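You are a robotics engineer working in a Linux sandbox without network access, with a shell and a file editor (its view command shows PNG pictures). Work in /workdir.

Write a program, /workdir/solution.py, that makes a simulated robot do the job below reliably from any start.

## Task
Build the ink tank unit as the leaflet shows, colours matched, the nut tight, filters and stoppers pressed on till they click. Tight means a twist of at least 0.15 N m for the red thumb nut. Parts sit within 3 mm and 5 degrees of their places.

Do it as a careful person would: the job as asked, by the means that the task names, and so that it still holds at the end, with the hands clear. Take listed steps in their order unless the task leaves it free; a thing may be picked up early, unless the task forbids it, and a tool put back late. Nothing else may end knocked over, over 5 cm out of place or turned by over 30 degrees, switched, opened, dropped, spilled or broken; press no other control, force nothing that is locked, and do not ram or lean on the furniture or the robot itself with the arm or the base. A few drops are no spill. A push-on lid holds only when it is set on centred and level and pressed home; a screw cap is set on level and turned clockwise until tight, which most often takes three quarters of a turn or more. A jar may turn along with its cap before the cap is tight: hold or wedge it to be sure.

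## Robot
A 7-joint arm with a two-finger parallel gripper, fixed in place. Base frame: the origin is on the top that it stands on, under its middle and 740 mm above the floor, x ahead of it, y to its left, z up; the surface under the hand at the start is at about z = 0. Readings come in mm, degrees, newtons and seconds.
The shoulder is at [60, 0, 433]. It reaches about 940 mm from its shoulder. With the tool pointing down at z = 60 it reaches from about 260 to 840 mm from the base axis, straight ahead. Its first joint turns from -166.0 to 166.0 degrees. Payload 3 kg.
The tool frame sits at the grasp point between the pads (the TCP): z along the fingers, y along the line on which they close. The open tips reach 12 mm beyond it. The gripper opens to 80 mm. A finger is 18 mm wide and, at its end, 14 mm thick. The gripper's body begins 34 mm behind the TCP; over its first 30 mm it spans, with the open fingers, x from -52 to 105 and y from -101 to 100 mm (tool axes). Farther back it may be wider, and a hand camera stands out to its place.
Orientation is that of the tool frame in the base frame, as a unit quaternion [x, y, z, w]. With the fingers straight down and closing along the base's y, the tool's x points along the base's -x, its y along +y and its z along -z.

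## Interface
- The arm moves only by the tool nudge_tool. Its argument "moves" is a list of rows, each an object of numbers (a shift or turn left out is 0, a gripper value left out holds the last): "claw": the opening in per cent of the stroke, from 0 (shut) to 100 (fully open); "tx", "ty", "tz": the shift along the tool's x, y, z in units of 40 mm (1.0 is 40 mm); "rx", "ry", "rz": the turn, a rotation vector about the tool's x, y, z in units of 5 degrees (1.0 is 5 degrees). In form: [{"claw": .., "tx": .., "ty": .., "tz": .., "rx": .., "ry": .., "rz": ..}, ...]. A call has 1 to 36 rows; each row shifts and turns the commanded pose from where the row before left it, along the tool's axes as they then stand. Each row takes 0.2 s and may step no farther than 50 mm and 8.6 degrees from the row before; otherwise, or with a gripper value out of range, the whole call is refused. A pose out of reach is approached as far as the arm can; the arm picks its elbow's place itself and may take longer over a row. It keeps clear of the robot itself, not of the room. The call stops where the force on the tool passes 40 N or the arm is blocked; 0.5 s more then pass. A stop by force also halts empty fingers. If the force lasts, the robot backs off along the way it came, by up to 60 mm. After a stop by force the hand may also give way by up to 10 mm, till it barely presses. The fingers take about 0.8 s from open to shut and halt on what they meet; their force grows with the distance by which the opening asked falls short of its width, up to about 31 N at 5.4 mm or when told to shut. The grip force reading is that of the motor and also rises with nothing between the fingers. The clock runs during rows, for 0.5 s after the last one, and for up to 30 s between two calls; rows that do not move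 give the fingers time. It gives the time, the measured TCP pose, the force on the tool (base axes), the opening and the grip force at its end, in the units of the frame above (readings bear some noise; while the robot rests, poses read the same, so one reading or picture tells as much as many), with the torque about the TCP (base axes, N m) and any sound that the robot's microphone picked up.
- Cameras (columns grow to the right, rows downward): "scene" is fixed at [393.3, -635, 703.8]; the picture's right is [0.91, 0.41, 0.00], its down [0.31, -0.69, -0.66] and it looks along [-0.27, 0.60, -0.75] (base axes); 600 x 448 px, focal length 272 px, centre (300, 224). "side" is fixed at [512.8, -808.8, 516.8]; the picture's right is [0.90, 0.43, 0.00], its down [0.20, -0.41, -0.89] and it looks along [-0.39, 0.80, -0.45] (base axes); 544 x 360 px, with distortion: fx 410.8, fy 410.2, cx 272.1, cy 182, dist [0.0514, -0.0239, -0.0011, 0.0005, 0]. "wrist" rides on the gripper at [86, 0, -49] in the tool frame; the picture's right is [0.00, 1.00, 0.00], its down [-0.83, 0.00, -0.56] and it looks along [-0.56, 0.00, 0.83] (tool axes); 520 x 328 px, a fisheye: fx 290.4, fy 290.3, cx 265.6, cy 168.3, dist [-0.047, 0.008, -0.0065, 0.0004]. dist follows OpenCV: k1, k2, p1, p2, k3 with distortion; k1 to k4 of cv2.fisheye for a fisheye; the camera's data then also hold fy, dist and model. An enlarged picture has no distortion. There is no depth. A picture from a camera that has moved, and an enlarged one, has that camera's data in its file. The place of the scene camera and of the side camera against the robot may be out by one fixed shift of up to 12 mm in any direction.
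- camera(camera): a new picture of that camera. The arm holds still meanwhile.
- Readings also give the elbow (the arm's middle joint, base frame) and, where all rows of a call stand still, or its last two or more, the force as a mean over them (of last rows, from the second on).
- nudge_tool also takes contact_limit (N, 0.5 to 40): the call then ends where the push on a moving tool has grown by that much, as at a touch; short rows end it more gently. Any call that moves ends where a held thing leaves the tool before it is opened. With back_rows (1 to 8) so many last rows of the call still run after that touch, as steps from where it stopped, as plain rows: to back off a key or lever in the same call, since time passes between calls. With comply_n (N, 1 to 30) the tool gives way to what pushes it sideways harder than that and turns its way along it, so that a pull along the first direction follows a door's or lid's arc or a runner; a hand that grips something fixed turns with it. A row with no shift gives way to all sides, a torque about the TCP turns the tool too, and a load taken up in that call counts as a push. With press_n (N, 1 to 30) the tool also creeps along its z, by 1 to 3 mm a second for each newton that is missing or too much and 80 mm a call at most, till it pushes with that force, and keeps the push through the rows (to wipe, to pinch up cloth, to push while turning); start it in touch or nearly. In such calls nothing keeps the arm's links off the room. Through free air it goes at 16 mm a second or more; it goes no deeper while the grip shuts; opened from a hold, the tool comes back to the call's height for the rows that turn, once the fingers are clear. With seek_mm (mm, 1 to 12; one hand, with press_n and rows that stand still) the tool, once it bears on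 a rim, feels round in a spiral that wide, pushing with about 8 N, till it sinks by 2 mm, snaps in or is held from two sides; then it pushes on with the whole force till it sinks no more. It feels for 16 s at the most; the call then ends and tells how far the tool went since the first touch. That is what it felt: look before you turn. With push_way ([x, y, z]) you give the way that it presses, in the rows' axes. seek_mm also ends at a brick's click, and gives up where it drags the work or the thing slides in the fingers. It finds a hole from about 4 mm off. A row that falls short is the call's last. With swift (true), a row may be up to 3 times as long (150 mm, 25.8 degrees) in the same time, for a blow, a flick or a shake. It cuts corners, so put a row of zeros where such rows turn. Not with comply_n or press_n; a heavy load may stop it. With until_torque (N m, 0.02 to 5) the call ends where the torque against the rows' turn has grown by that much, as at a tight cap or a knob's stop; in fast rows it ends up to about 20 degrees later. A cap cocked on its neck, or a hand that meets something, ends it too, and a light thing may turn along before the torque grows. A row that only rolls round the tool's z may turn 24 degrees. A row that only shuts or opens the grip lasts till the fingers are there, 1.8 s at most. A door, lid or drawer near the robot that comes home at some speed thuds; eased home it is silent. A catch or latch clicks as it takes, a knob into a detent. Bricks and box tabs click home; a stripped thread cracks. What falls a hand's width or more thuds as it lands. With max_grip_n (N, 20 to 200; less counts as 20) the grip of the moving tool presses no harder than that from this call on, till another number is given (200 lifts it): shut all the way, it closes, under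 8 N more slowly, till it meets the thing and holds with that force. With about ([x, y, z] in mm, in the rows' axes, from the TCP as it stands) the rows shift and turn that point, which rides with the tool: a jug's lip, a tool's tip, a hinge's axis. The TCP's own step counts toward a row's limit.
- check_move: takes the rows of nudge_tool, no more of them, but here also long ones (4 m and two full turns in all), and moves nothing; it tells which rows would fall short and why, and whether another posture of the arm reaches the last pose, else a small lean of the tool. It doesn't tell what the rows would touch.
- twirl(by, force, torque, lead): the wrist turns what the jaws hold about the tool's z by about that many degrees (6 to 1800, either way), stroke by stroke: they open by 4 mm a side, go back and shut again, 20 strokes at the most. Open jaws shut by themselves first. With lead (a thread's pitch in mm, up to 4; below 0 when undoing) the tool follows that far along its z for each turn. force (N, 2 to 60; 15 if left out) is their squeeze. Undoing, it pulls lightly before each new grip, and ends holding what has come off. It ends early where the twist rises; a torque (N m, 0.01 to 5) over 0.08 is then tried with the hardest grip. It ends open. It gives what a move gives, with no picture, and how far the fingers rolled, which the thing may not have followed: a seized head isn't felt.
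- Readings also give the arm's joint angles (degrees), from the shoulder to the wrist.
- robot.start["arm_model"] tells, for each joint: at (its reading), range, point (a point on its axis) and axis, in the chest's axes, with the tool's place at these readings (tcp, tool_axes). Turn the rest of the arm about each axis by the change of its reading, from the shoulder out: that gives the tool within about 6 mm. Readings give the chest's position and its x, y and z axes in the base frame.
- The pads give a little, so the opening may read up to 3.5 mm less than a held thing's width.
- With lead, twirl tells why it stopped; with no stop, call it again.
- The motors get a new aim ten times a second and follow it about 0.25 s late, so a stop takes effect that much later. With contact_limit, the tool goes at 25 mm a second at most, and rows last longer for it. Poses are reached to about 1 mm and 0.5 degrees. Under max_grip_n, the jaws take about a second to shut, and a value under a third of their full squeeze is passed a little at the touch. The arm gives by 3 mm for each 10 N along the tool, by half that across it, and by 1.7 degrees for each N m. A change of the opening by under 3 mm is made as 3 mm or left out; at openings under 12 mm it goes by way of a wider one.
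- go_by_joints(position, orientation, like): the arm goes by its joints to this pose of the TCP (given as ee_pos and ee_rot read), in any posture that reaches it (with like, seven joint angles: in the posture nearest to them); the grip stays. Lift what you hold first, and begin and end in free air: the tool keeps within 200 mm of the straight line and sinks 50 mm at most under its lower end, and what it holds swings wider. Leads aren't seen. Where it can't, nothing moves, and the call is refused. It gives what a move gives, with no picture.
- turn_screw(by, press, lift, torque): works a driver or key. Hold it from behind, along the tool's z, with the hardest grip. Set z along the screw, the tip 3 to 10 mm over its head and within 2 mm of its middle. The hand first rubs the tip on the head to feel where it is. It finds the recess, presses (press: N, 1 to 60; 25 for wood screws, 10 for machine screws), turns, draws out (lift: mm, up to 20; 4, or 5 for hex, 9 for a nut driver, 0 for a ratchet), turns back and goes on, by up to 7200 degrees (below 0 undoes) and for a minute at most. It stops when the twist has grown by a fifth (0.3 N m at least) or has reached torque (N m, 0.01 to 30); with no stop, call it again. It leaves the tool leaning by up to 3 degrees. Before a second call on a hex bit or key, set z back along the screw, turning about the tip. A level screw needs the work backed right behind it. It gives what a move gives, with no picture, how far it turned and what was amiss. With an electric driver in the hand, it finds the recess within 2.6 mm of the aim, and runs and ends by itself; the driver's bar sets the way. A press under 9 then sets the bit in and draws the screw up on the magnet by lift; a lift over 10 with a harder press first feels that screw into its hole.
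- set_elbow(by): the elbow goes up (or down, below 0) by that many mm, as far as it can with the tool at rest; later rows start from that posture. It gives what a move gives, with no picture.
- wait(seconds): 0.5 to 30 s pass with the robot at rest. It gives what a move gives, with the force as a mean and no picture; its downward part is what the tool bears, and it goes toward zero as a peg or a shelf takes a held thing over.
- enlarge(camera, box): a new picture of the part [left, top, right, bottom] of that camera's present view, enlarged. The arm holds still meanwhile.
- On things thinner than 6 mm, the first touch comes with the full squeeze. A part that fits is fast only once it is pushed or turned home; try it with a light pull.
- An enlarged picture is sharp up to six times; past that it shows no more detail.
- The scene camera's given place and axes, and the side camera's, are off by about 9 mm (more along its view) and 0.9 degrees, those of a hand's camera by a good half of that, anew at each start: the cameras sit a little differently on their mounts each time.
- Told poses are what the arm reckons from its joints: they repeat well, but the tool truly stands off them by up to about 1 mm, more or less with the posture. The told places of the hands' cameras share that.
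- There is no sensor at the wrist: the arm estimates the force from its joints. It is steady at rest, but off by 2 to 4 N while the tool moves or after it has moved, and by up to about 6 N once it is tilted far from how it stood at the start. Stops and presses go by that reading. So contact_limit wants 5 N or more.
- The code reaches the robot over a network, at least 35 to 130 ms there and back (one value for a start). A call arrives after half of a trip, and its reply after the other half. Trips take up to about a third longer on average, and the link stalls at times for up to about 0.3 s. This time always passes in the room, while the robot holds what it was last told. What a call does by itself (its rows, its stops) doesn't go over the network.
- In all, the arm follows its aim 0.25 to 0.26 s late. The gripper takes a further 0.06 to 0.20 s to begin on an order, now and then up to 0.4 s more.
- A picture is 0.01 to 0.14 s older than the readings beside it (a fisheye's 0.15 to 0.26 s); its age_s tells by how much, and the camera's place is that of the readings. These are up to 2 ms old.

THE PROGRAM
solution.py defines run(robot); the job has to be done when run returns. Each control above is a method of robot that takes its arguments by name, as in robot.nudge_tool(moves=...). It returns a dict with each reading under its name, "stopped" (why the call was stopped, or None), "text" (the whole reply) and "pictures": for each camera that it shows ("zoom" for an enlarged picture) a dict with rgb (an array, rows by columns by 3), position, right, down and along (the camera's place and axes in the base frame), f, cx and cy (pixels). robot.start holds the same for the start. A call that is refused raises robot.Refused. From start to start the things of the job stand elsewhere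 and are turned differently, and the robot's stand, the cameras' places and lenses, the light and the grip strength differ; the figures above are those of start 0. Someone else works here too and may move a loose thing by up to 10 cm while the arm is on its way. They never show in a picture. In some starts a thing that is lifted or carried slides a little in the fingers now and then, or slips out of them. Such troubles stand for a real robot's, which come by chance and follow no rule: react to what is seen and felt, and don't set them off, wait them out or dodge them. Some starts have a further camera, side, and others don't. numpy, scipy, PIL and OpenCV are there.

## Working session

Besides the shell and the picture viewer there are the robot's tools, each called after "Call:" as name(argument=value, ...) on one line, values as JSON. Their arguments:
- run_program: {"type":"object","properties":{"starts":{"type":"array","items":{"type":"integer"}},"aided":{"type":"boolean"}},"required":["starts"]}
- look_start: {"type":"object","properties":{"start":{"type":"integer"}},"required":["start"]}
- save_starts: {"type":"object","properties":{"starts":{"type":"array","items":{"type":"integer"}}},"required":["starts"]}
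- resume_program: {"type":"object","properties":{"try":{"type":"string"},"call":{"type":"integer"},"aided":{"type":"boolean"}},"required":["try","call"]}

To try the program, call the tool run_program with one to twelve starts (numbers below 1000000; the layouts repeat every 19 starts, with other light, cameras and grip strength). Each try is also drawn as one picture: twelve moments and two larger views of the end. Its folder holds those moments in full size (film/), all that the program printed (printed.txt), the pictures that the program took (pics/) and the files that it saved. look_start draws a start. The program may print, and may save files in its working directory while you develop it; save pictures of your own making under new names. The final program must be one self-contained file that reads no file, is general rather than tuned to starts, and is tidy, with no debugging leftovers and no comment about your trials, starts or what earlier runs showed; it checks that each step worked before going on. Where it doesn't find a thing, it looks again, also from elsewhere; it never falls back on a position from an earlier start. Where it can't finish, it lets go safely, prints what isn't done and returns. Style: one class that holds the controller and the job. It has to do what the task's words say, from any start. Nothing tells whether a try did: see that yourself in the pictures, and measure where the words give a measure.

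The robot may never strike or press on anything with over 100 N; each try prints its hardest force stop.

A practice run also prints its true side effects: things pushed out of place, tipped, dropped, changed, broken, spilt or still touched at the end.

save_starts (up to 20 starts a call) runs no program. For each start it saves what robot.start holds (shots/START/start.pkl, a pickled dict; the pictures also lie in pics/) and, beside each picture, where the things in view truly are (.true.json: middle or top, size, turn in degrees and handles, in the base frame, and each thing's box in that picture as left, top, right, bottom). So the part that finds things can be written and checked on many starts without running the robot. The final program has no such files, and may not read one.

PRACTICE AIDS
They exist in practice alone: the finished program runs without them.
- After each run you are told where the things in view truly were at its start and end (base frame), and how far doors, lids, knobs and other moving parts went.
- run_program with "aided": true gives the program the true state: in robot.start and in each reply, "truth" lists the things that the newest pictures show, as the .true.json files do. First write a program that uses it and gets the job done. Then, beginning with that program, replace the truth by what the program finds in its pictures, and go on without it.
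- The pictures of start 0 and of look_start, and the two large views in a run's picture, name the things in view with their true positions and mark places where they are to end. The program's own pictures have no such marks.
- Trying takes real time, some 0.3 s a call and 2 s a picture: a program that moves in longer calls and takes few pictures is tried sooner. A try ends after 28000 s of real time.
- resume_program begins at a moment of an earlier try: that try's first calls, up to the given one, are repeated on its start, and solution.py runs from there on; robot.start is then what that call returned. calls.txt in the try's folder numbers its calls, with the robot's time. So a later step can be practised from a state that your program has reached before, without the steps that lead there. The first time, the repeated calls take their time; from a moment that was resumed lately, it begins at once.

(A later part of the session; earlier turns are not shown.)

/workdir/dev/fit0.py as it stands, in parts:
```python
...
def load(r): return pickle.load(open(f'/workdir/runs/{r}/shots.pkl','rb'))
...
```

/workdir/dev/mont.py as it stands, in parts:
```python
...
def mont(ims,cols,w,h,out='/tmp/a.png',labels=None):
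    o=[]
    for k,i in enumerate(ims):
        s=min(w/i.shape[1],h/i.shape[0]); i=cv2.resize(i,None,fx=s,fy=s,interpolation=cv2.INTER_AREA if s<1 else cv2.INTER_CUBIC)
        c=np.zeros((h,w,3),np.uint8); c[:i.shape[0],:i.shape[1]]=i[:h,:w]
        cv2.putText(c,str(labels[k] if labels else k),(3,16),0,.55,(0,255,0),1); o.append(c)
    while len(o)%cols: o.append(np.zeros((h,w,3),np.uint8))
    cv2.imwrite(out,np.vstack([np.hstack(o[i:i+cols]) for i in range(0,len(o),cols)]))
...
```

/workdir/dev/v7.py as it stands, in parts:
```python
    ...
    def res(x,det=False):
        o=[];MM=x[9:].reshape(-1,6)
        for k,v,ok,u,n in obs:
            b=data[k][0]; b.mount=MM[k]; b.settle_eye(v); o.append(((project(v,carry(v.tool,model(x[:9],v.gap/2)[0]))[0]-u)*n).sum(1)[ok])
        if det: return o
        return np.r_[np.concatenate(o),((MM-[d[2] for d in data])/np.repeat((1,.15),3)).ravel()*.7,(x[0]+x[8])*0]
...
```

```bash
cd /workdir && for f in x1 off p1 v0 v1 v4 v7 mv e8 e9; do echo "## $f"; cat dev/$f.py; done; ls -la runs/015_start20 runs/016_start23 runs/013_start4 shots/0 shots/0/pics pics start0/pics
```

```text
## x1

import time,pickle
np.set_printoptions(precision=2,suppress=True,linewidth=150)
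def truth_pose(t):
    n=t['name']; c=np.array(t['centre'],float); col=n.split()[0]
    if n=='ink tank holder': return 'holder','holder',None,pose((c[0],c[1],0),(0,0,t['yaw']))
    if n.endswith('ink tank'): return col+' tank','tank',col,pose((c[0],c[1],t['foot_top_z'][0]),(0,0,t['yaw']))
    if n=='clamp bar': return 'clamp bar','bar',None,pose(c,(0,0,t['yaw']))
    if n=='red thumb nut': return 'thumb nut','nut','red',pose((c[0],c[1],t['foot_top_z'][0]))
    if 'leaflet' in n: return 'leaflet','leaflet',None,pose((c[0],c[1],0),(0,0,t['yaw']))@pose((0,-96.5,0))
    if 'tray' in n: return None
    k=n.split()[-1]; L=TURNED[k][-1][2]
    return col+' '+k,k,col,pose(c,(0,0,t['yaw']+180))@pose(turn=(0,t['tilt'],0))@pose((0,0,-L/2))
def truth_things(b,truth):
    for t in truth:
        r=truth_pose(t)
        if r is None: continue
        key,k,col,T=r
        if key in b.things: b.things[key].pose=T
        else: b.things[key]=SimpleNamespace(name=key,kind=k,colour=col,pose=T,doubt=0.5,grip=None,done=False)
    b.holder=b.things['holder']
    if 'leaflet' not in b.things: b.things['leaflet']=SimpleNamespace(name='leaflet',kind='leaflet',colour=None,pose=b.holder.pose@pose((0,224,0)),doubt=.5)
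def nominal_trays(b):
    for x in (-290,290):
        F=b.holder.pose@pose((x,40,0)); b.floors.append(box((-145,-155,0),(145,155,6),F))
        b.woodwork+=[box((-145,-155,0),(-139,155,15),F),box((139,-155,0),(145,155,15),F),box((-145,-155,0),(145,-149,15),F),box((-145,149,0),(145,155,15),F)]
def say(b,tag,r):
    extra=[l for l in r['text'].split('\n') if not l.startswith(('time','ee_','force','ft_','finger','gripper','joint','elbow','chest'))]
    print(tag,b.tool[:3,3],'F',b.force,'M',r['ft_torque'],'gap',b.gap,r['gripper_force'],extra)
## off
import sys,pickle,glob
sys.path.insert(0,'/workdir'); sys.path.insert(0,'/workdir/dev')
exec(''.join(open(f).read() for f in sorted(glob.glob('/workdir/src/[a-y]_*.py')))+open('/workdir/dev/x1.py').read())
from truth import truth
class R: pass
def builder(s):
    r=R(); r.start=pickle.load(open(f'/workdir/shots/{s}/start.pkl','rb')); return InkUnitBuilder(r)
## p1
exec(open('/workdir/dev/off.py').read())
for s in eval(sys.argv[1]):
    b=builder(s); truth_things(b,list(truth(s).values())); nominal_trays(b); print('---',s,b.holder.pose[:2,3])
    for grp in ([c+' tank' for c in COLOURS],['clamp bar'],['thumb nut'],[c+' filter' for c in COLOURS],[c+' stopper' for c in COLOURS]):
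        todo=[b.things[n] for n in grp if n in b.things]
        while todo:
            t0=time.time()
            for t in todo:
                take=b.direct_take(t)
                if take: break
            tag='direct'
            if not take:
                t=todo[0]; tag='ROUND'
                try:
                    take,goals,costs=b.roundabout_take(t); L=b.laying(t,take.grip,take.width,goals,costs)
                    T=t.pose@np.linalg.inv(take.grip); tag+=' from %s w%.0f lean %.0f cost %.1f to %s'%(t.pose[:3,3],take.width,np.degrees(np.arccos(-T[2,2])),take.cost,L.goal[:3,3])
                    t.pose=raised(L.goal,-1); take=b.direct_take(t)
                except Trouble as e: print('!!!!',e,t.pose[:3,3]); take=None
            if take:
                S=b.setting(t,take.grip,take.width); T=t.pose@np.linalg.inv(take.grip); P=np.linalg.inv(b.holder.pose)@S.goal@np.linalg.inv(take.grip)
                print('%-16s'%t.name,tag,'take %.1f lean %.0f'%(take.cost,np.degrees(np.arccos(-T[2,2]))),'set %.1f yaw %.0f z %.0f'%(S.cost,heading(-P[:3,0]),P[2,3]),S.joints.round(),'%.1fs'%(time.time()-t0))
            else: print('FAIL',t.name,tag)
            t.pose=b.seat(t); todo=[u for u in todo if u is not t]
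## v0
exec(open('/workdir/dev/off.py').read())
from mont import mont
def loadv(run):
    V,TR,st=pickle.load(open(run+'/views.pkl','rb')); r=R(); r.start=st; b=InkUnitBuilder(r)
    for v in V:
        v.logs=np.log(cv2.GaussianBlur(v.rgb.astype(np.float32),(0,0),.8)+12); v.blurred={}; b.settle_eye(v)
    T={}
    for t in TR.values():
        x=truth_pose(t)
        if x: T[x[0]]=x[3]
    return b,V,T
def new(b,name):
    kind=name.split()[-1]; col=name.split()[0]; col={'holder':'magenta','thumb':'red'}.get(col,col if col in COLOURS else None)
    t=b.things[name]=SimpleNamespace(name=name,kind=kind,colour=col,pose=None,doubt=.5,grip=None,done=False); return t
def err(b,t,P,T):
    if t.name not in T: return 'no truth'
    Q=T[t.name]; d=b.middle(t,P)-b.middle(t,Q)
    a=np.degrees(np.arccos(np.clip(P[:3,2]@Q[:3,2],-1,1))) if t.kind in TURNED else turn_of(np.linalg.inv(Q)@P)
    return '%s %s'%(d.round(1),np.round(a,1))
def draw(b,v,t,P,zoom=1):
    im=np.clip(np.exp(v.logs)-12,0,255).astype(np.uint8)[:,:,::-1].copy()
    sc=v.f/np.linalg.norm(b.middle(t,P)-v.eye[:3,3]); c=b.seen_outline(v,t,P,6/sc,b.screens(t))
    if len(c.tones):
        m,s=edges(v,c,max(2,.6*sc))
        for u,mm,ss in zip(c.pixels,m,s): cv2.circle(im,tuple(int(a) for a in np.round(u*8)),9,(0,255,0) if ss>.5 and abs(mm)<max(1,.4*sc) else (0,0,255),-1,cv2.LINE_AA,3)
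    return im
RUNS=sorted(glob.glob('/workdir/runs/01[45]*'))
## v1
exec(open('/workdir/dev/v0.py').read())
CAL={}; sp=(20,20,.3,.1,.1,20)
for run in RUNS:
    b,V,T=loadv(run); h=b.holder=new(b,'holder'); t0=time.time(); o=run[-3:]
    for v in [v for v in V if v.tag=='ring']:
        F=b.sightings(h,[v],np.zeros(3),900,tries=3,slop=.5)
        if F and F[0].share>.5: h.pose=F[0].pose.copy(); C=[v]; break
    b.mount[2]=h.pose[2,3]-.5; h.pose[2,3]=.5
    for v in [None]+[v for v in V if v.tag=='cal']:
        old=b.mount; W=[b.settle_eye(u) for u in C+[v]*(v is not None)]
        f=b.fit(h,h.pose,W,12,sp,slop=1,calibrate=True); o+=' %.2f/%.1f'%(f.share,f.strain)
        if f.share>.6: h.pose=f.pose; C=W
        else: b.mount=old
    f=b.fit(h,h.pose,[b.settle_eye(u) for u in C[1:]],0,sp,slop=.4,calibrate=True); print(o,'| %.2f/%.1f'%(f.share,f.strain),b.mount,err(b,h,f.pose,T),'%.1fs'%(time.time()-t0))
    CAL[run]=(b.mount,f.pose)
pickle.dump(CAL,open('/workdir/dev/cal.pkl','wb'))
## v4
exec(open('/workdir/dev/v0.py').read())
CAL=pickle.load(open('/workdir/dev/cal.pkl','rb'))
NAMES=['leaflet']+[c+' tank' for c in COLOURS]+['thumb nut']+[c+' filter' for c in COLOURS]+[c+' stopper' for c in COLOURS]+['clamp bar']
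for run in [RUNS[i] for i in eval(sys.argv[1])]:
    b,V,T=loadv(run); h=b.holder=new(b,'holder'); b.mount,h.pose=CAL[run]; [b.settle_eye(v) for v in V]; print(run[-3:])
    S=[v for v in V if v.tag=='survey']
    for n in NAMES:
        t=new(b,n); t0=time.time()
        if n=='leaflet': F=b.sightings(t,[v for v in V if v.tag=='ring'],carry(h.pose,(0,220,0)),150,tries=3)
        else: F=b.sightings(t,S,h.pose[:3,3],700)
        if F: t.pose=F[0].pose
        far=[f for f in F if np.linalg.norm(b.middle(t,f.pose)-b.middle(t))>15]
        print('  %-16s'%n,'%.1fs'%(time.time()-t0),'%.2f/%.1f v%d'%(F[0].share,F[0].evidence,F[0].views) if F else None,'next %.2f/%.1f'%(far[0].share,far[0].evidence) if far else '',err(b,t,t.pose,T) if F else '')
## v7
exec(open('/workdir/dev/v0.py').read())
from scipy.optimize import least_squares
CAL=pickle.load(open('/workdir/dev/cal.pkl','rb'))
def model(p,g):
    x0,y1,y1t,y2,y2t,y3,z0,z1,x1=p; L=[]
    def sg(a,c,n,tone):
        t=np.linspace(.15,.85,10)[:,None]; L.append((np.array(a)+t*(np.array(c)-a),np.tile(n,(10,1)),[tone]*10))
    for s in (1,-1):
        sg((x0,s*(g+y1),z0),(x0,s*(g+y1t),z1),(0,s,0),'black'); sg((x0,s*(g+y2),z0),(x0,s*(g+y2t),z1),(0,s,0),'white')
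        sg((x0,s*(g+1),z1),(x0,s*(g+y1),z1),(0,0,1),'black'); sg((x0,s*(g+y1),z1),(x0,s*(g+y2t),z1),(0,0,1),'white')
        sg((x0,s*(g+y3),z0),(x1,s*(g+y3),z0),(0,s,0),'black'); sg((x1,s*(g+1),z0),(x1,s*(g+y3),z0),(-1,0,0),'black')
        sg((x0,s*(g+1),z0),(x0,s*(g+y3),z0),(0,0,-1),'white')
    return [np.concatenate([l[i] for l in L]) for i in range(3)]
data=[]
for run in RUNS:
    b,V,T=loadv(run); vs=[v for v in V if v.tag=='ring'][:2]
    for v in vs: v.gap=80
    if run[-2:] in('23','27'): vs+=[v for v in loadv('/workdir/runs/016_start'+run[-2:])[1]]
    data.append((b,vs,CAL[run][0]))
p=np.array([8.7,8.2,8.2,13.6,12.6,7,-4.7,12,-8.7]); M=np.array([d[2] for d in data])
for reach in (2,1.5,1,.7,.5,.4):
    obs=[]
    for k,(b,vs,m0) in enumerate(data):
        b.mount=M[k]
        for v in vs:
            b.settle_eye(v); P,N,t=model(p,v.gap/2); u=project(v,carry(v.tool,P))[0]; Pw=P.reshape(-1,10,3); d=u.reshape(-1,10,2); d=unit(d[:,-1]-d[:,0]).repeat(10,0); n=d[:,::-1]*(1,-1)
            n*=np.sign(((project(v,carry(v.tool,P+.1*N))[0]-u)*n).sum(1))[:,None]
            m,s=edges(v,SimpleNamespace(pixels=u,normals=n,tones=t),max(2,reach*v.f/100)); ok=(s>.7)&in_picture(v,u); obs.append((k,v,ok,u+m[:,None]*n,n))
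    def res(x,det=False):
        o=[];MM=x[9:].reshape(-1,6)
        for k,v,ok,u,n in obs:
            b=data[k][0]; b.mount=MM[k]; b.settle_eye(v); o.append(((project(v,carry(v.tool,model(x[:9],v.gap/2)[0]))[0]-u)*n).sum(1)[ok])
        if det: return o
        return np.r_[np.concatenate(o),((MM-[d[2] for d in data])/np.repeat((1,.15),3)).ravel()*.7,(x[0]+x[8])*0]
    r=least_squares(res,np.r_[p,M.ravel()],loss='soft_l1',f_scale=.5,max_nfev=6); p=r.x[:9]; M=r.x[9:].reshape(-1,6); print(p,np.median(np.abs(r.fun)))
print(M-[d[2] for d in data])
## mv
import sys,pickle
sys.path.insert(0,'/workdir/dev')
from mont import mont
V=pickle.load(open(sys.argv[1]+'/views.pkl','rb'))[0]
idx=eval(sys.argv[2]) if len(sys.argv)>2 else range(len(V))
mont([V[i].rgb[:,:,::-1] for i in idx],int(sys.argv[3]) if len(sys.argv)>3 else 6,int(sys.argv[4]) if len(sys.argv)>4 else 330,int(sys.argv[4]) if len(sys.argv)>4 else 330,labels=[f"{i} {getattr(V[i],'tag','')} f{V[i].f:.0f}" for i in idx]); print(len(V),V[0].rgb.shape)
## e8

def run(robot):
    import json,glob
    b=InkUnitBuilder(robot); V=[]; TR={}
    enl=robot.enlarge
    class W:
        def __getattr__(s,k): return getattr(robot,k)
        def enlarge(s,**k):
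            r=robot.enlarge(**k); s.truth=r.get('truth',[]); return r
    b.robot=W()
    def snap(X,span,tag):
        v=b.look(X,span); v.tag=tag; v.truth=b.robot.truth; V.append(v); TR.update({t['name']:t for t in v.truth}); return v
    TR.update({t['name']:t for t in robot.start['truth']})
    az0=heading(b.tool[:3,3]); ring=sorted(range(-90,91,45),key=lambda a:abs(a-az0))
    for az in [az0]+[a for a in ring if abs(a)<50]:
        T=pose(turn=(0,0,az))@hand_pose((380,0,390),0,14)
        q,c=b.postures(T[None],b.obstacles()); b.travel(q[0])
        snap(carry(b.tool@b.camera,(0,0,500)),2000,'ring')
    truth_things(b,list(TR.values())); H=b.holder.pose
    for t in b.things.values(): t.doubt=3
    vs=[]
    for d,sl in ((330,[(20,0)]),(300,[(34,0)]),(300,[(34,0)]),(260,[(44,0),(34,0)]),(220,[(14,20),(34,0)])):
        X=carry(H,(0,0,20)); ok=b.face(X,d,sl,vs,[b.holder],H[:3,1]); vs.append(snap(X,270,'cal'))
    for x,y in ((-400,-170),(-400,90),(-130,130),(-130,-170),(130,-170),(130,130),(400,90),(400,-170)):
        X=carry(H,(x,y,10)); ok=b.face(X,430,[(20,0),(5,0)])
        if ok: snap(X,430,'survey')
    truth_things(b,list(TR.values()))
    pick=['black stopper','black filter','black tank','clamp bar','thumb nut']+[COLOURS[(int(robot.start['ee_pos'][0])+i)%3]+' '+k for i,k in enumerate(('tank','filter','stopper'))]
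    for n in pick:
        t=b.things.get(n)
        if t is None: continue
        vs=[]
        for i in range(2):
            X=carry(t.pose,(0,0,MIDDLE[t.kind]+(15 if t.kind=='tank' else 0))); ok=b.face(X,{'bar':260,'tank':240}.get(t.kind,210),[(34,0),(14,20)],vs,[t])
            if ok: vs.append(snap(X,{'bar':250,'tank':140}.get(t.kind,60),n)); truth_things(b,[u for u in vs[-1].truth if 'leaflet' not in u['name'] and 'holder' not in u['name']])
    pickle.dump((V,TR,robot.start),open('views.pkl','wb')); print('time',b.rest()['time'])
## e9

def run(robot):
    b=InkUnitBuilder(robot); V=[]
    az0=heading(b.tool[:3,3])
    T=pose(turn=(0,0,az0))@hand_pose((380,0,390),0,14)
    q,c=b.postures(T[None],b.obstacles()); b.travel(q[0])
    T=pose(turn=(0,0,az0))@hand_pose((380,0,390),0,34)
    q,c=b.postures(T[None],b.obstacles()); b.travel(q[0])
    for op,span in ((80,150),(50,100),(20,60),(0,40)):
        b.set_opening(op); v=b.look(carry(b.tool,(0,0,4)),span); v.gap=b.gap; v.gaps=[b.rest()['finger_gap'] for _ in range(3)]; v.tag='f%.1f'%b.gap; print(v.gap,v.gaps)
        v.rgb=np.clip(np.exp(v.logs)-12,0,255).astype(np.uint8); V.append(v)
    pickle.dump((V,{},robot.start),open('views.pkl','wb'))
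pics:
total 8
drwxr-xr-x 2 agent agent 4096 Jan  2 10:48 .
drwxr-xr-x 9 agent agent 4096 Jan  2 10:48 ..

runs/013_start4:
total 14240
drwxr-xr-x  2 agent agent     4096 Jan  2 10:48 .
drwxr-xr-x 26 agent agent     4096 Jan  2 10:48 ..
-rw-r--r--  1 agent agent     2502 Jan  1  1970 calls.txt
-rw-r--r--  1 agent agent  1283496 Jan  1  1970 film.png
-rw-r--r--  1 agent agent     5536 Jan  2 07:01 printed.txt
-rw-r--r--  1 agent agent 13250047 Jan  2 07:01 shots.pkl
-rw-r--r--  1 agent agent    22641 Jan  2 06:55 solution.py

runs/015_start20:
total 27092
drwxr-xr-x  2 agent agent     4096 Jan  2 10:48 .
drwxr-xr-x 26 agent agent     4096 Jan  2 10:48 ..
-rw-r--r--  1 agent agent     1813 Jan  1  1970 calls.txt
-rw-r--r--  1 agent agent  1307904 Jan  1  1970 film.png
-rw-r--r--  1 agent agent       11 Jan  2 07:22 printed.txt
-rw-r--r--  1 agent agent    39520 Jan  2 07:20 solution.py
-rw-r--r--  1 agent agent 26370403 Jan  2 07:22 views.pkl

runs/016_start23:
total 18844
drwxr-xr-x  2 agent agent     4096 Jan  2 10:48 .
drwxr-xr-x 26 agent agent     4096 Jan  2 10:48 ..
-rw-r--r--  1 agent agent      424 Jan  1  1970 calls.txt
-rw-r--r--  1 agent agent  1075541 Jan  1  1970 film.png
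-rw-r--r--  1 agent agent       92 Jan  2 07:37 printed.txt
-rw-r--r--  1 agent agent    57371 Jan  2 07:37 solution.py
-rw-r--r--  1 agent agent 18141030 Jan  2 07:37 views.pkl

shots/0:
total 1880
drwxr-xr-x  3 agent agent    4096 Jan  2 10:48 .
drwxr-xr-x 21 agent agent    4096 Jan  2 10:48 ..
drwxr-xr-x  2 agent agent    4096 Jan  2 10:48 pics
-rw-r--r--  1 agent agent 1908844 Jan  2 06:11 start.pkl

shots/0/pics:
total 964
drwxr-xr-x 2 agent agent   4096 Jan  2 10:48 .
drwxr-xr-x 3 agent agent   4096 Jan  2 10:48 ..
-rw-r--r-- 1 agent agent    192 Jan  1  1970 000_scene.json
-rw-r--r-- 1 agent agent 371233 Jan  1  1970 000_scene.png
-rw-r--r-- 1 agent agent   2697 Jan  1  1970 000_scene.true.json
-rw-r--r-- 1 agent agent    271 Jan  1  1970 000_side.json
-rw-r--r-- 1 agent agent 298259 Jan  1  1970 000_side.png
-rw-r--r-- 1 agent agent   2754 Jan  1  1970 000_side.true.json
-rw-r--r-- 1 agent agent    263 Jan  1  1970 000_wrist.json
-rw-r--r-- 1 agent agent 281848 Jan  1  1970 000_wrist.png
-rw-r--r-- 1 agent agent   2622 Jan  1  1970 000_wrist.true.json

start0/pics:
total 976
drwxr-xr-x 2 agent agent   4096 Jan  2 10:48 .
drwxr-xr-x 3 agent agent   4096 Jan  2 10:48 ..
-rw-r--r-- 1 agent agent    192 Jan  1  1970 000_scene.json
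-rw-r--r-- 1 agent agent 377209 Jan  1  1970 000_scene.png
-rw-r--r-- 1 agent agent    271 Jan  1  1970 000_side.json
-rw-r--r-- 1 agent agent 308118 Jan  1  1970 000_side.png
-rw-r--r-- 1 agent agent    263 Jan  1  1970 000_wrist.json
-rw-r--r-- 1 agent agent 285999 Jan  1  1970 000_wrist.png
```

View /workdir/start0/pics/000_scene.png

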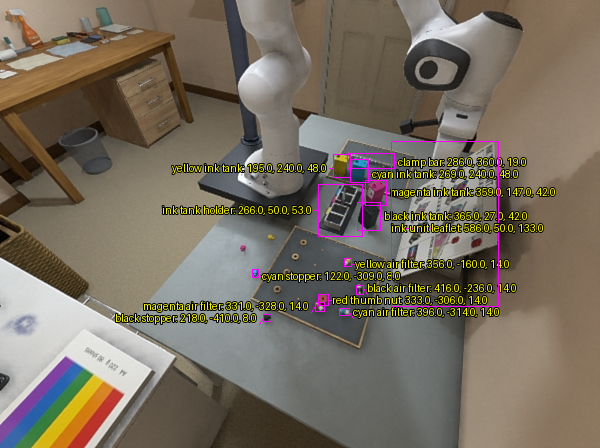

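```bash
cd /workdir && ls runs/*/views.pkl && cat dev/mont.py truth.py && python3 dev/mv.py runs/015_start22 "range(24)" 6 320; cat shots/0/pics/000_scene.true.json
```

```text
runs/014_start0/views.pkl
runs/014_start5/views.pkl
runs/015_start20/views.pkl
runs/015_start21/views.pkl
runs/015_start22/views.pkl
runs/015_start23/views.pkl
runs/015_start25/views.pkl
runs/015_start26/views.pkl
runs/015_start27/views.pkl
runs/015_start28/views.pkl
runs/015_start29/views.pkl
runs/016_start23/views.pkl
runs/016_start27/views.pkl
import cv2,numpy as np,pickle,sys
def mont(ims,cols,w,h,out='/tmp/a.png',labels=None):
    o=[]
    for k,i in enumerate(ims):
        s=min(w/i.shape[1],h/i.shape[0]); i=cv2.resize(i,None,fx=s,fy=s,interpolation=cv2.INTER_AREA if s<1 else cv2.INTER_CUBIC)
        c=np.zeros((h,w,3),np.uint8); c[:i.shape[0],:i.shape[1]]=i[:h,:w]
        cv2.putText(c,str(labels[k] if labels else k),(3,16),0,.55,(0,255,0),1); o.append(c)
    while len(o)%cols: o.append(np.zeros((h,w,3),np.uint8))
    cv2.imwrite(out,np.vstack([np.hstack(o[i:i+cols]) for i in range(0,len(o),cols)]))
if __name__=='__main__':
    S=pickle.load(open(sys.argv[1]+'/shots.pkl','rb'))
    idx=eval(sys.argv[2]) if len(sys.argv)>2 else range(len(S))
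    cols=int(sys.argv[3]) if len(sys.argv)>3 else 3
    w=int(sys.argv[4]) if len(sys.argv)>4 else 520; h=int(sys.argv[5]) if len(sys.argv)>5 else w
    mont([S[i]['pic']['rgb'][:,:,::-1] for i in idx],cols,w,h,labels=[f"{i} {S[i]['tag']}" for i in idx])
    print(len(S),[(i,S[i]['pic']['rgb'].shape[:2],S[i]['pic']['f']) for i in idx])
import json,glob,pickle
def truth(s):
    T={}
    for f in sorted(glob.glob(f'/workdir/shots/{s}/pics/*.true.json')):
        for t in json.load(open(f))['things']:
            T.setdefault(t['name'],t)
    return T
if __name__=='__main__':
  for s in range(19):
    d=pickle.load(open(f'shots/{s}/start.pkl','rb'))
    print('---',s,d['ee_pos'],d['ee_rot'],d['joint angles'],d['chest position'],[ (c,d['pictures'][c]['position'].tolist(),d['pictures'][c]['f']) for c in d['pictures']])
    for n,t in truth(s).items(): print('  ',n,t['centre'],t['size'],t['yaw'],t['tilt'],t['foot_top_z'])
32 (520, 520, 3)
{"time_s": 0.0, "things": [{"name": "ink tank holder", "centre": [266.0, 50.0, 53.0], "size": [230.0, 90.0, 105.0], "yaw": -90.0, "tilt": 0, "foot_top_z": [0.0, 105.0], "box": [318, 184, 362, 236]}, {"name": "cyan ink tank", "centre": [269.0, 240.0, 48.0], "size": [40.0, 50.0, 83.0], "yaw": -90.0, "tilt": 0, "foot_top_z": [6.0, 89.0], "box": [350, 159, 368, 182]}, {"name": "magenta ink tank", "centre": [359.0, 147.0, 42.0], "size": [40.0, 50.0, 83.0], "yaw": -34.0, "tilt": 0, "foot_top_z": [0.0, 83.0], "box": [365, 180, 386, 205]}, {"name": "yellow ink tank", "centre": [195.0, 240.0, 48.0], "size": [40.0, 50.0, 83.0], "yaw": -90.0, "tilt": 0, "foot_top_z": [6.0, 89.0], "box": [333, 154, 350, 177]}, {"name": "black ink tank", "centre": [365.0, 27.0, 42.0], "size": [40.0, 50.0, 83.0], "yaw": -120.0, "tilt": 0, "foot_top_z": [0.0, 83.0], "box":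 [357, 202, 380, 230]}, {"name": "clamp bar", "centre": [286.0, 360.0, 19.0], "size": [200.0, 13.0, 10.0], "yaw": 0.0, "tilt": 0, "foot_top_z": [14.0, 24.0], "box": [347, 153, 394, 168]}, {"name": "cyan stopper", "centre": [122.0, -309.0, 8.0], "size": [16.0, 16.0, 20.0], "yaw": 23.0, "tilt": 90, "foot_top_z": [-1.0, 17.0], "box": [252, 269, 258, 277]}, {"name": "cyan air filter", "centre": [396.0, -314.0, 14.0], "size": [17.0, 17.0, 25.0], "yaw": -83.0, "tilt": 90, "foot_top_z": [4.0, 24.0], "box": [339, 308, 349, 315]}, {"name": "magenta stopper", "centre": [41.0, -248.0, 8.0], "size": [16.0, 16.0, 20.0], "yaw": -74.0, "tilt": 90, "foot_top_z": [0.0, 16.0]}, {"name": "magenta air filter", "centre": [331.0, -328.0, 14.0], "size": [17.0, 17.0, 25.0], "yaw": -118.0, "tilt": 90, "foot_top_z": [4.0, 24.0], "box": [315, 302, 324, 311]}, {"name": "yellow stopper", "centre": [103.0, -172.0, 8.0], "size": [16.0, 16.0, 20.0], "yaw": 0.0, "tilt": 90, "foot_top_z": [0.0, 16.0]}, {"name": "yellow air filter", "centre": [356.0, -160.0, 14.0], "size": [17.0, 17.0, 25.0], "yaw": -18.0, "tilt": 90, "foot_top_z": [4.0, 24.0], "box": [344, 258, 351, 266]}, {"name": "black stopper", "centre": [218.0, -410.0, 8.0], "size": [16.0, 16.0, 20.0], "yaw": 26.0, "tilt": 90, "foot_top_z": [0.0, 16.0], "box": [263, 314, 271, 321]}, {"name": "black air filter", "centre": [416.0, -236.0, 14.0], "size": [17.0, 17.0, 25.0], "yaw": -157.0, "tilt": 90, "foot_top_z": [4.0, 24.0], "box": [356, 285, 363, 294]}, {"name": "red thumb nut", "centre": [333.0, -306.0, 14.0], "size": [25.0, 24.0, 15.0], "yaw": 105.0, "tilt": 0, "foot_top_z": [6.0, 21.0], "box": [318, 294, 328, 305]}, {"name": "ink unit leaflet", "centre": [586.0, 50.0, 133.0], "size": [420.0, 193.0, 265.0], "yaw": -90.0, "tilt": 0, "foot_top_z": [0.0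, 265.0], "box": [391, 141, 498, 306]}]}
```

View /tmp/a.png

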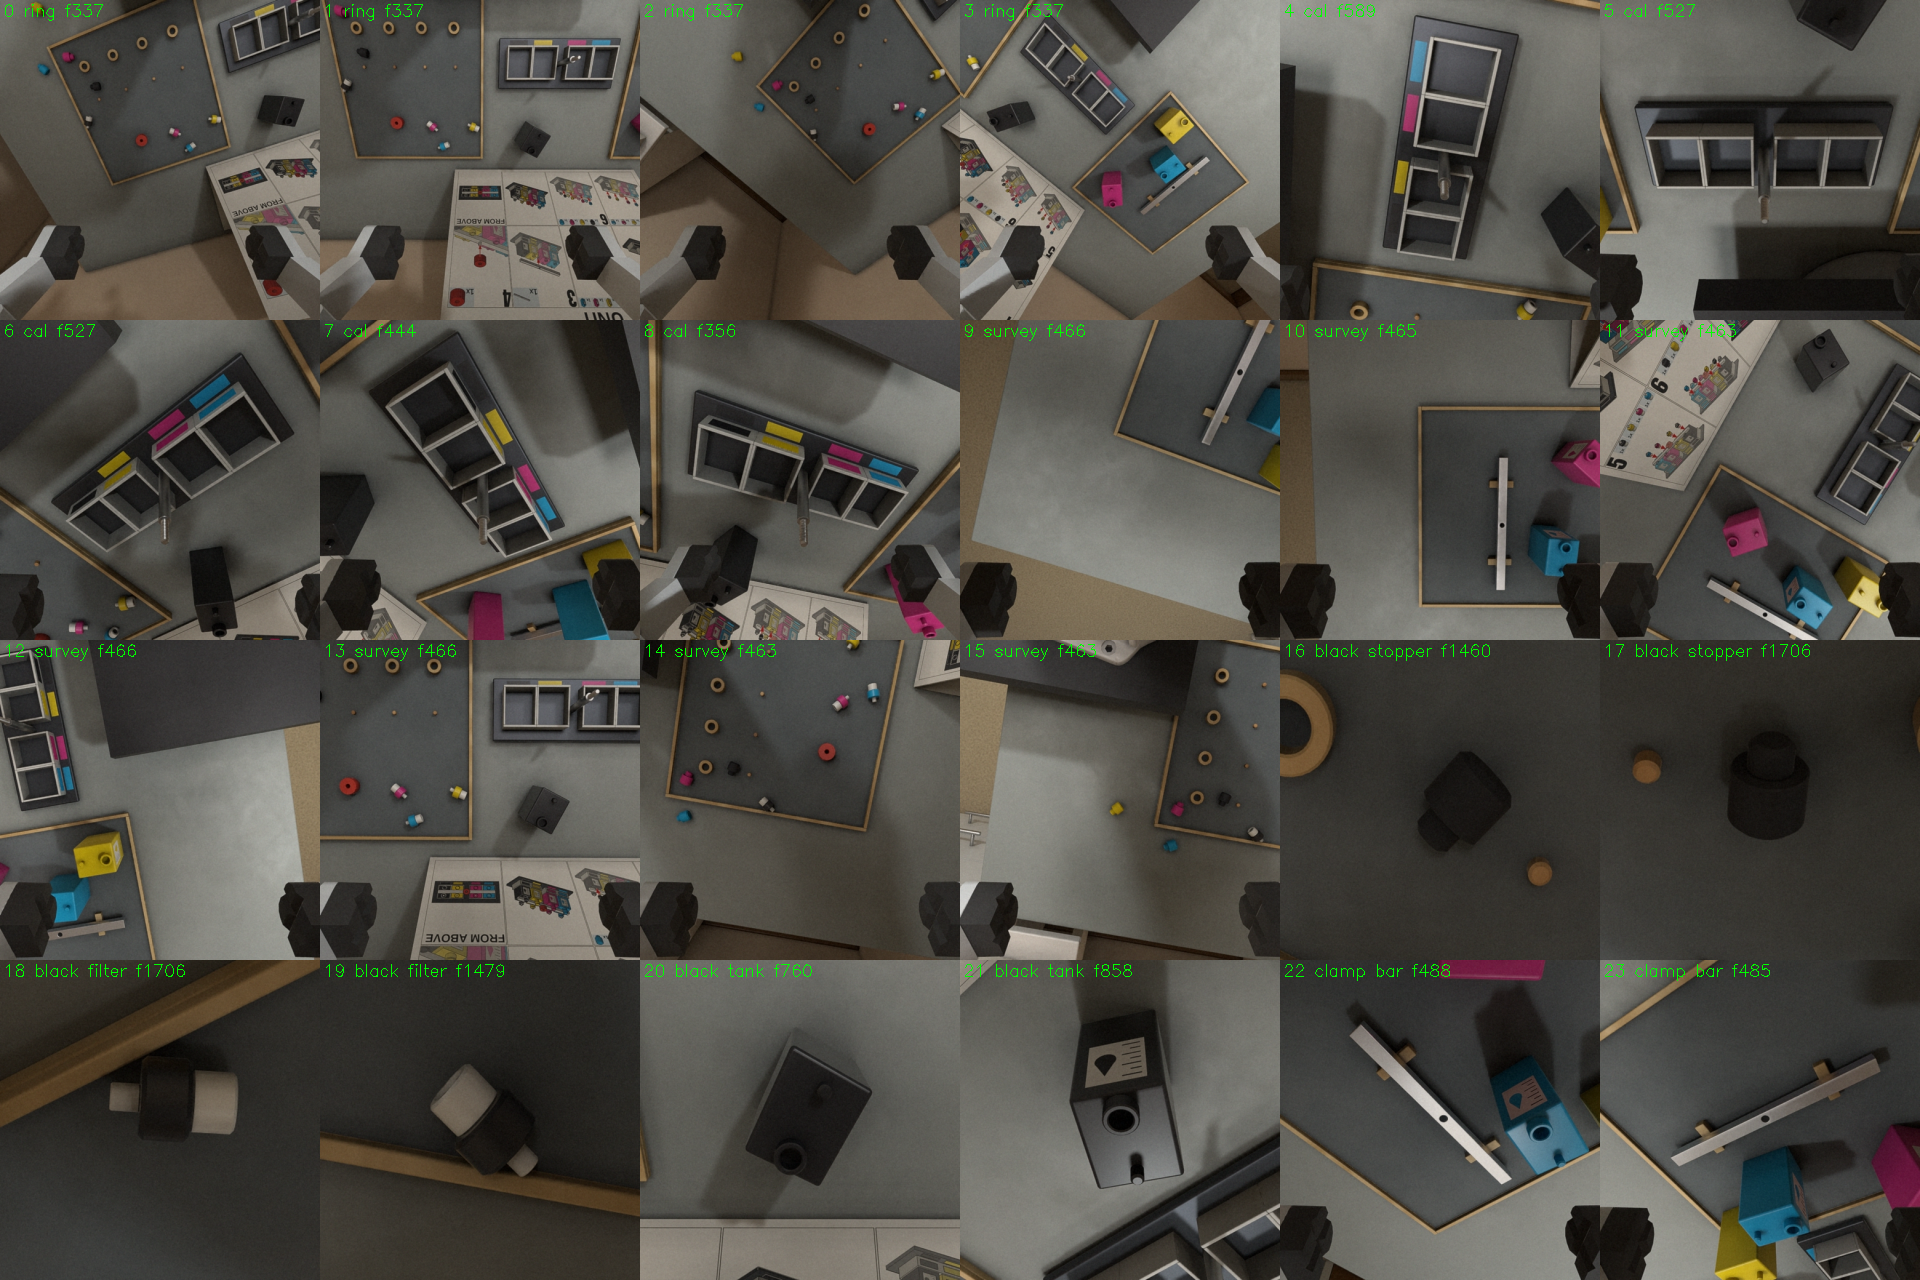

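```bash
cd /workdir && python3 - <<'E'
import sys,pickle
sys.path.insert(0,'dev')
from mont import mont
ims=[]
for r in ('23','27'):
    V=pickle.load(open(f'runs/016_start{r}/views.pkl','rb'))[0]
    ims+=[(v.rgb[:,:,::-1].astype(float)/255)**.6*255 for v in V[1:]]
mont([i.astype('uint8') for i in ims],3,520,520)
E
time python3 dev/v7.py
```

```text
[ 8.87  8.41  8.39 13.78 12.8   7.25 -4.86 11.51 -8.68] 2.4593438062046937
[ 9.3   8.91  8.77 14.03 13.14  7.91 -4.86 10.26 -8.24] 0.6840291359451699
[ 9.31  8.82  8.7  13.75 13.46  7.83 -5.01  9.97 -8.01] 0.4261586777512467
[ 9.37  8.72  8.64 13.57 13.42  7.77 -5.08  9.88 -7.92] 0.3978683121605958
[ 9.72  8.5   8.42 13.31 13.2   7.59 -5.82  9.05 -7.51] 0.37865930874014975
[ 9.86  8.39  8.39 13.25 13.17  7.5  -5.81  9.06 -7.28] 0.36759994571306387
[[ 0.03 -0.11  0.15 -0.04  0.05 -0.01]
 [-0.33 -0.34  0.26  0.07  0.1  -0.03]
 [ 0.2   0.22  0.73 -0.11 -0.07  0.01]
 [-0.16  0.04  0.04  0.03  0.03  0.13]
 [ 1.89 -0.88 -2.18  0.01  0.13 -0.1 ]
 [-0.48 -0.11  0.02 -0.22  0.11 -0.04]
 [-0.12  0.03  0.05 -0.06  0.01  0.04]
 [ 0.03 -0.02 -0.09 -0.05 -0.01  0.04]
 [-0.2  -0.7  -1.54 -0.01  0.22 -0.32]
 [ 0.35 -0.77  0.15  0.13 -0.05 -0.22]
 [-0.07  1.07  0.28  0.06 -0.02  0.48]]
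real	0m20.586s
user	0m20.329s
sys	0m0.854s
```

View /tmp/a.png

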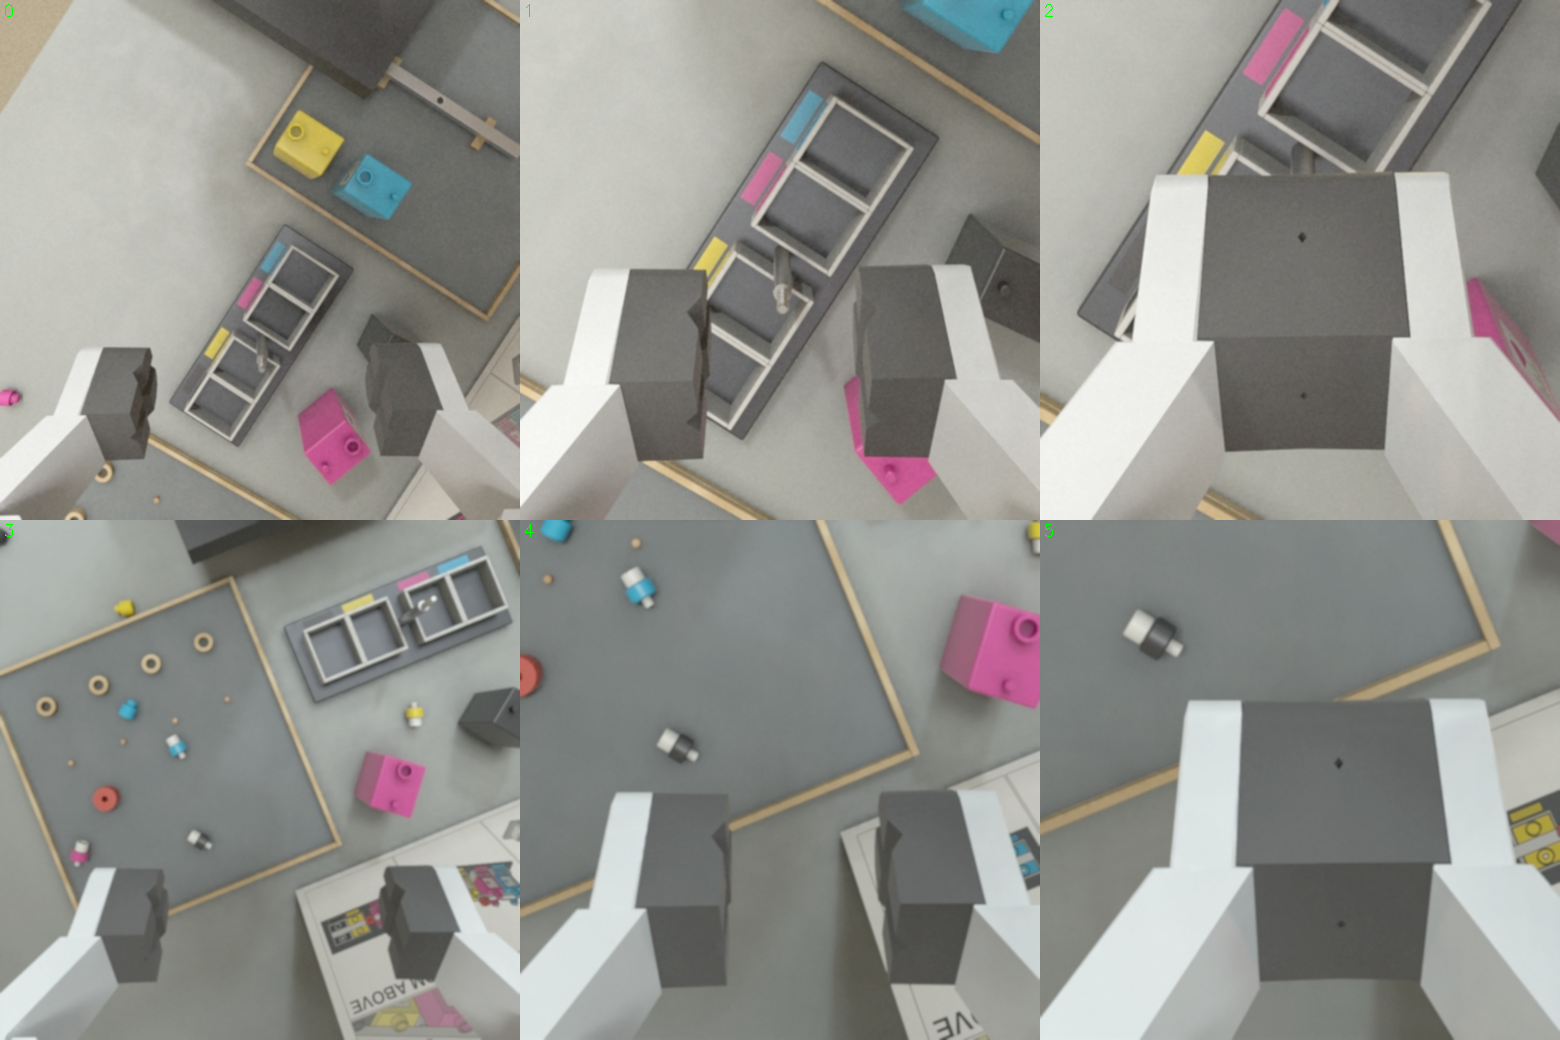

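```bash
cd /workdir && sed -e 's/(x\[0\]+x\[8\])\*0\]/(x[0]+x[8])*300,(x[1]-x[2])*50]/' -e 's/for reach in (2,1.5,1,.7,.5,.4)/for reach in (2.5,2.5,2,1.5,1,.7,.5,.4,.4)/' -e 's/p=np.array(\[8.7.*-8.7\])/p=np.array([8.5,8.4,8.4,13.3,13.2,7.5,-4.75,10.1,-8.5])/' -e 's/max_nfev=6/max_nfev=12,x_scale="jac"/' dev/v7.py > dev/v8.py && cat >> dev/v8.py <<'E'
o=res(r.x,True)
for (k,v,ok,u,n),e in zip(obs,o):
    full=np.full(len(ok),np.nan); full[ok]=e*100/v.f
    print(k,v.gap,np.nanmedian(full.reshape(-1,10),1))
E
time python3 dev/v8.py 2>/dev/null
```

```text
[ 8.51  8.55  8.55 13.85 13.72  7.8  -5.01 10.14 -8.51] 0.8583753163080831
[ 8.66  8.71  8.71 13.64 13.5   7.77 -5.07  9.91 -8.66] 0.42044506060674613
[ 8.58  8.2   8.19 13.08 12.95  7.29 -5.31  9.5  -8.58] 0.42997475735597845
[ 8.4   8.09  8.09 12.91 12.85  7.03 -5.87  8.96 -8.4 ] 0.4278090236725124
[ 8.42  8.1   8.1  12.9  12.86  7.05 -5.88  8.95 -8.42] 0.4197829296567084
[ 8.42  8.06  8.06 12.85 12.79  7.03 -5.93  8.89 -8.42] 0.39086669677047287
[ 8.21  8.03  8.03 12.76 12.79  6.77 -5.36  9.57 -8.21] 0.3878363209409328
[ 8.21  8.03  8.03 12.76 12.78  6.78 -5.37  9.56 -8.21] 0.388642081272209
[ 8.21  8.03  8.03 12.76 12.78  6.77 -5.35  9.58 -8.21] 0.3862138761559377
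[[-2.82 -0.15  0.14 -0.05  0.78 -0.02]
 [-3.34 -0.41  0.13  0.05  0.91 -0.05]
 [-2.43  0.21  1.41 -0.12  0.25  0.01]
 [-3.1   0.02 -0.08  0.04  0.82  0.13]
 [-1.79 -5.18 -4.38  0.79  1.17 -2.68]
 [-3.66  1.14 -0.29  0.1   1.03  0.45]
 [-2.84  0.11  0.21 -0.07  0.62  0.05]
 [-2.88 -0.01 -0.21 -0.05  0.77  0.03]
 [-3.41  0.38 -1.87  0.24  1.17  0.09]
 [-2.56 -0.79  0.35  0.16  0.6  -0.2 ]
 [-2.57  0.74  0.7  -0.06  0.35  0.34]]
0 80 [-0.14 -0.06 -0.1  -0.09 -0.18  0.04  0.12  0.22  0.19 -0.16  0.04  0.17  0.07 -0.23]
0 80 [ 0.22  0.3  -0.02  0.04  0.04 -0.09 -0.01 -0.13 -0.17  0.03 -0.04 -0.31 -0.07   nan]
1 80 [ 0.24  0.34  0.08 -0.1   0.03 -0.15 -0.07  0.12  0.02  0.24  0.   -0.19 -0.1  -0.15]
1 80 [-0.22 -0.11 -0.09 -0.18 -0.27  0.01  0.12  0.06 -0.07 -0.15 -0.35  0.11  0.03  0.26]
2 80 [-0.04  0.1   0.05  0.08  0.01 -0.01  0.26 -0.   -0.11  0.04  0.12  0.02  0.07   nan]
2 80 [-0.05 -0.1   0.25 -0.04 -0.    0.01  0.24  0.02 -0.08  0.04  0.19 -0.    0.03   nan]
3 80 [-0.05  0.01  0.12 -0.09 -0.21 -0.03 -0.06  0.26  0.27 -0.    0.22  0.1   0.02  0.11]
3 80 [ 0.09  0.09 -0.01 -0.24  0.03  0.05  0.12 -0.16 -0.17 -0.05  0.72 -0.31  0.    0.06]
4 80 [-0.38  0.15  0.08 -0.62  0.    0.04 -0.05 -0.26 -0.19 -0.23  0.03  0.11  0.01  0.15]
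4 80 [-0.57  0.    0.37   nan -0.49   nan  0.15  0.1   0.13 -0.02  0.36  0.2  -0.29 -0.03]
5 80 [ 0.01  0.14 -0.01  0.02 -0.03 -0.02  0.57  0.04 -0.01  0.01  0.7  -0.06  0.01  0.12]
5 80 [-0.02  0.13  0.04  0.23 -0.04 -0.06 -0.05  0.12 -0.01 -0.2  -0.24  0.24  0.24 -0.55]
5 80.0 [ 0.13  0.21  0.02  0.16  0.04 -0.03   nan  0.15  0.12  0.07  0.4  -0.04 -0.1  -0.07]
5 50.0 [-0.43 -0.27 -0.11  0.08 -0.41  0.    0.03 -0.32 -0.36  0.07  0.41 -0.4  -0.02 -0.03]
5 20.0 [  nan   nan -0.02  0.     nan  0.02  0.01   nan   nan  0.06  0.03   nan -0.    0.  ]
5 0.0 [-0.09  0.17  0.08 -0.04  0.07  0.01  0.02  0.01 -0.04  0.02 -0.1   0.11 -0.    0.02]
6 80 [ 0.03   nan  0.24   nan -0.27 -0.13 -0.01  0.36  0.29  0.16  0.03  0.07 -0.05   nan]
6 80 [ 0.03  0.02  0.02 -0.34  0.02  0.11  0.34 -0.14 -0.21 -0.12 -0.18 -0.17  0.17   nan]
7 80 [ 0.1   0.1  -0.12 -0.05 -0.02 -0.04  0.07 -0.01 -0.08  0.07  0.16 -0.31 -0.11 -0.02]
7 80 [-0.05  0.07 -0.08  0.71 -0.14 -0.    0.02  0.13  0.07 -0.2  -0.17  0.07  0.14  0.15]
8 80 [ 0.25  0.12  0.25  0.28 -0.06 -0.18 -0.24  0.09 -0.07  0.36  0.34 -0.37 -0.34   nan]
8 80 [ 0.05  0.28  0.23 -0.68 -0.14 -0.11 -0.16  0.49  0.38  0.43  0.59  0.03 -0.37   nan]
8 80.0 [ 0.11  0.14 -0.28  0.24  0.04  0.07 -0.02  0.25  0.08  0.04  0.04  0.08 -0.04 -0.03]
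8 50.0 [-0.41 -0.35  0.02  0.77 -0.41  0.02 -0.03 -0.29 -0.37  0.06 -0.09 -0.35 -0.01 -0.02]
8 20.0 [  nan   nan  0.02  0.03   nan  0.01 -0.03   nan   nan  0.1  -0.08   nan -0.03 -0.03]
8 0.0 [-0.07  0.02 -0.07 -0.07  0.08  0.07  0.09 -0.   -0.09  0.02 -0.15  0.1   0.08  0.09]
9 80 [-0.4  -0.29 -0.12  0.28 -0.23  0.12  0.25  0.02  0.05 -0.06  0.19  0.13  0.01  0.11]
9 80 [ 0.16  0.23  0.01  0.13  0.24 -0.02   nan -0.06 -0.06  0.06  0.06 -0.08 -0.04  0.1 ]
10 80 [ 0.15  0.29 -0.26 -0.31 -0.15   nan  0.1   0.03 -0.06 -0.34  0.09 -0.07   nan   nan]
10 80 [ 0.31 -0.3  -0.08  0.97 -0.15   nan -0.08  0.17  0.05 -0.22  0.1  -0.05   nan   nan]
real	0m38.910s
user	0m44.510s
sys	0m0.463s
```

```bash
cd /workdir && sed -i -e "s/run\[-2:\])\[1\]\]/run[-2:])[1][:3]]/" -e 's/p=np.array(\[8.5,8.4,8.4,13.3,13.2,7.5/p=np.array([8.5,8.8,8.8,13.7,13.6,7.8/' dev/v8.py && python3 dev/v8.py 2>/dev/null | grep -v '^[0-9]* 80 '
```

```text
[ 8.52  9.14  9.13 14.06 13.97  8.03 -5.02 10.17 -8.52] 0.4463084955793757
[ 8.55  9.34  9.34 14.28 14.21  8.15 -4.92 10.35 -8.55] 0.36531797908956526
[ 8.55  9.34  9.34 14.27 14.21  8.16 -4.86 10.41 -8.55] 0.353635170334372
[ 8.57  9.35  9.35 14.26 14.21  8.16 -4.81 10.45 -8.57] 0.3501155636884901
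[ 8.58  9.35  9.35 14.25 14.22  8.17 -4.67 10.58 -8.58] 0.3374987741921774
[ 8.6   9.34  9.34 14.25 14.21  8.18 -4.73 10.51 -8.6 ] 0.3319196339506858
[ 8.59  9.34  9.34 14.25 14.21  8.19 -4.72 10.52 -8.59] 0.3326444665469957
[ 8.59  9.34  9.34 14.24 14.21  8.19 -4.72 10.52 -8.59] 0.3333903748683676
[ 8.59  9.34  9.34 14.24 14.21  8.19 -4.72 10.52 -8.59] 0.33118862713329805
[[-0.17 -0.17  0.16 -0.04  0.37 -0.01]
 [-0.42 -0.37  0.21  0.04  0.39 -0.06]
 [ 0.25  0.22  0.92 -0.12  0.01  0.02]
 [-0.29  0.11  0.02  0.04  0.34  0.14]
 [ 1.05 -4.92 -4.64  0.91  0.79 -2.53]
 [-0.53  1.09 -0.3   0.08  0.49  0.42]
 [-0.23 -0.01  0.28 -0.07  0.21  0.05]
 [-0.1  -0.1  -0.12 -0.05  0.31  0.04]
 [-0.31  0.06 -1.95  0.19  0.67 -0.  ]
 [ 0.16 -0.6   0.08  0.15  0.23 -0.21]
 [-0.16  0.78  0.71 -0.02  0.13  0.39]]
5 80.0 [ 0.05  0.14 -0.01  0.14 -0.02 -0.02   nan  0.07  0.04  0.06  0.38 -0.1  -0.06 -0.04]
5 50.0 [-0.05  0.1  -0.15  0.07  0.03 -0.    0.07  0.04  0.01  0.04  0.35  0.02 -0.03 -0.01]
5 20.0 [-0.12  0.06 -0.05 -0.03  0.08  0.    0.02 -0.02 -0.05  0.01 -0.01  0.11 -0.02  0.02]
8 80.0 [ 0.01  0.03 -0.31  0.15  0.01  0.11  0.04  0.13 -0.02 -0.04 -0.02  0.03  0.02  0.02]
8 50.0 [-0.02  0.   -0.06  0.48  0.07  0.07  0.03  0.02 -0.09  0.01 -0.14  0.08  0.04  0.04]
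8 20.0 [-0.08 -0.02 -0.04 -0.03  0.1   0.04  0.02 -0.05 -0.14  0.03 -0.14  0.09  0.    0.02]
```

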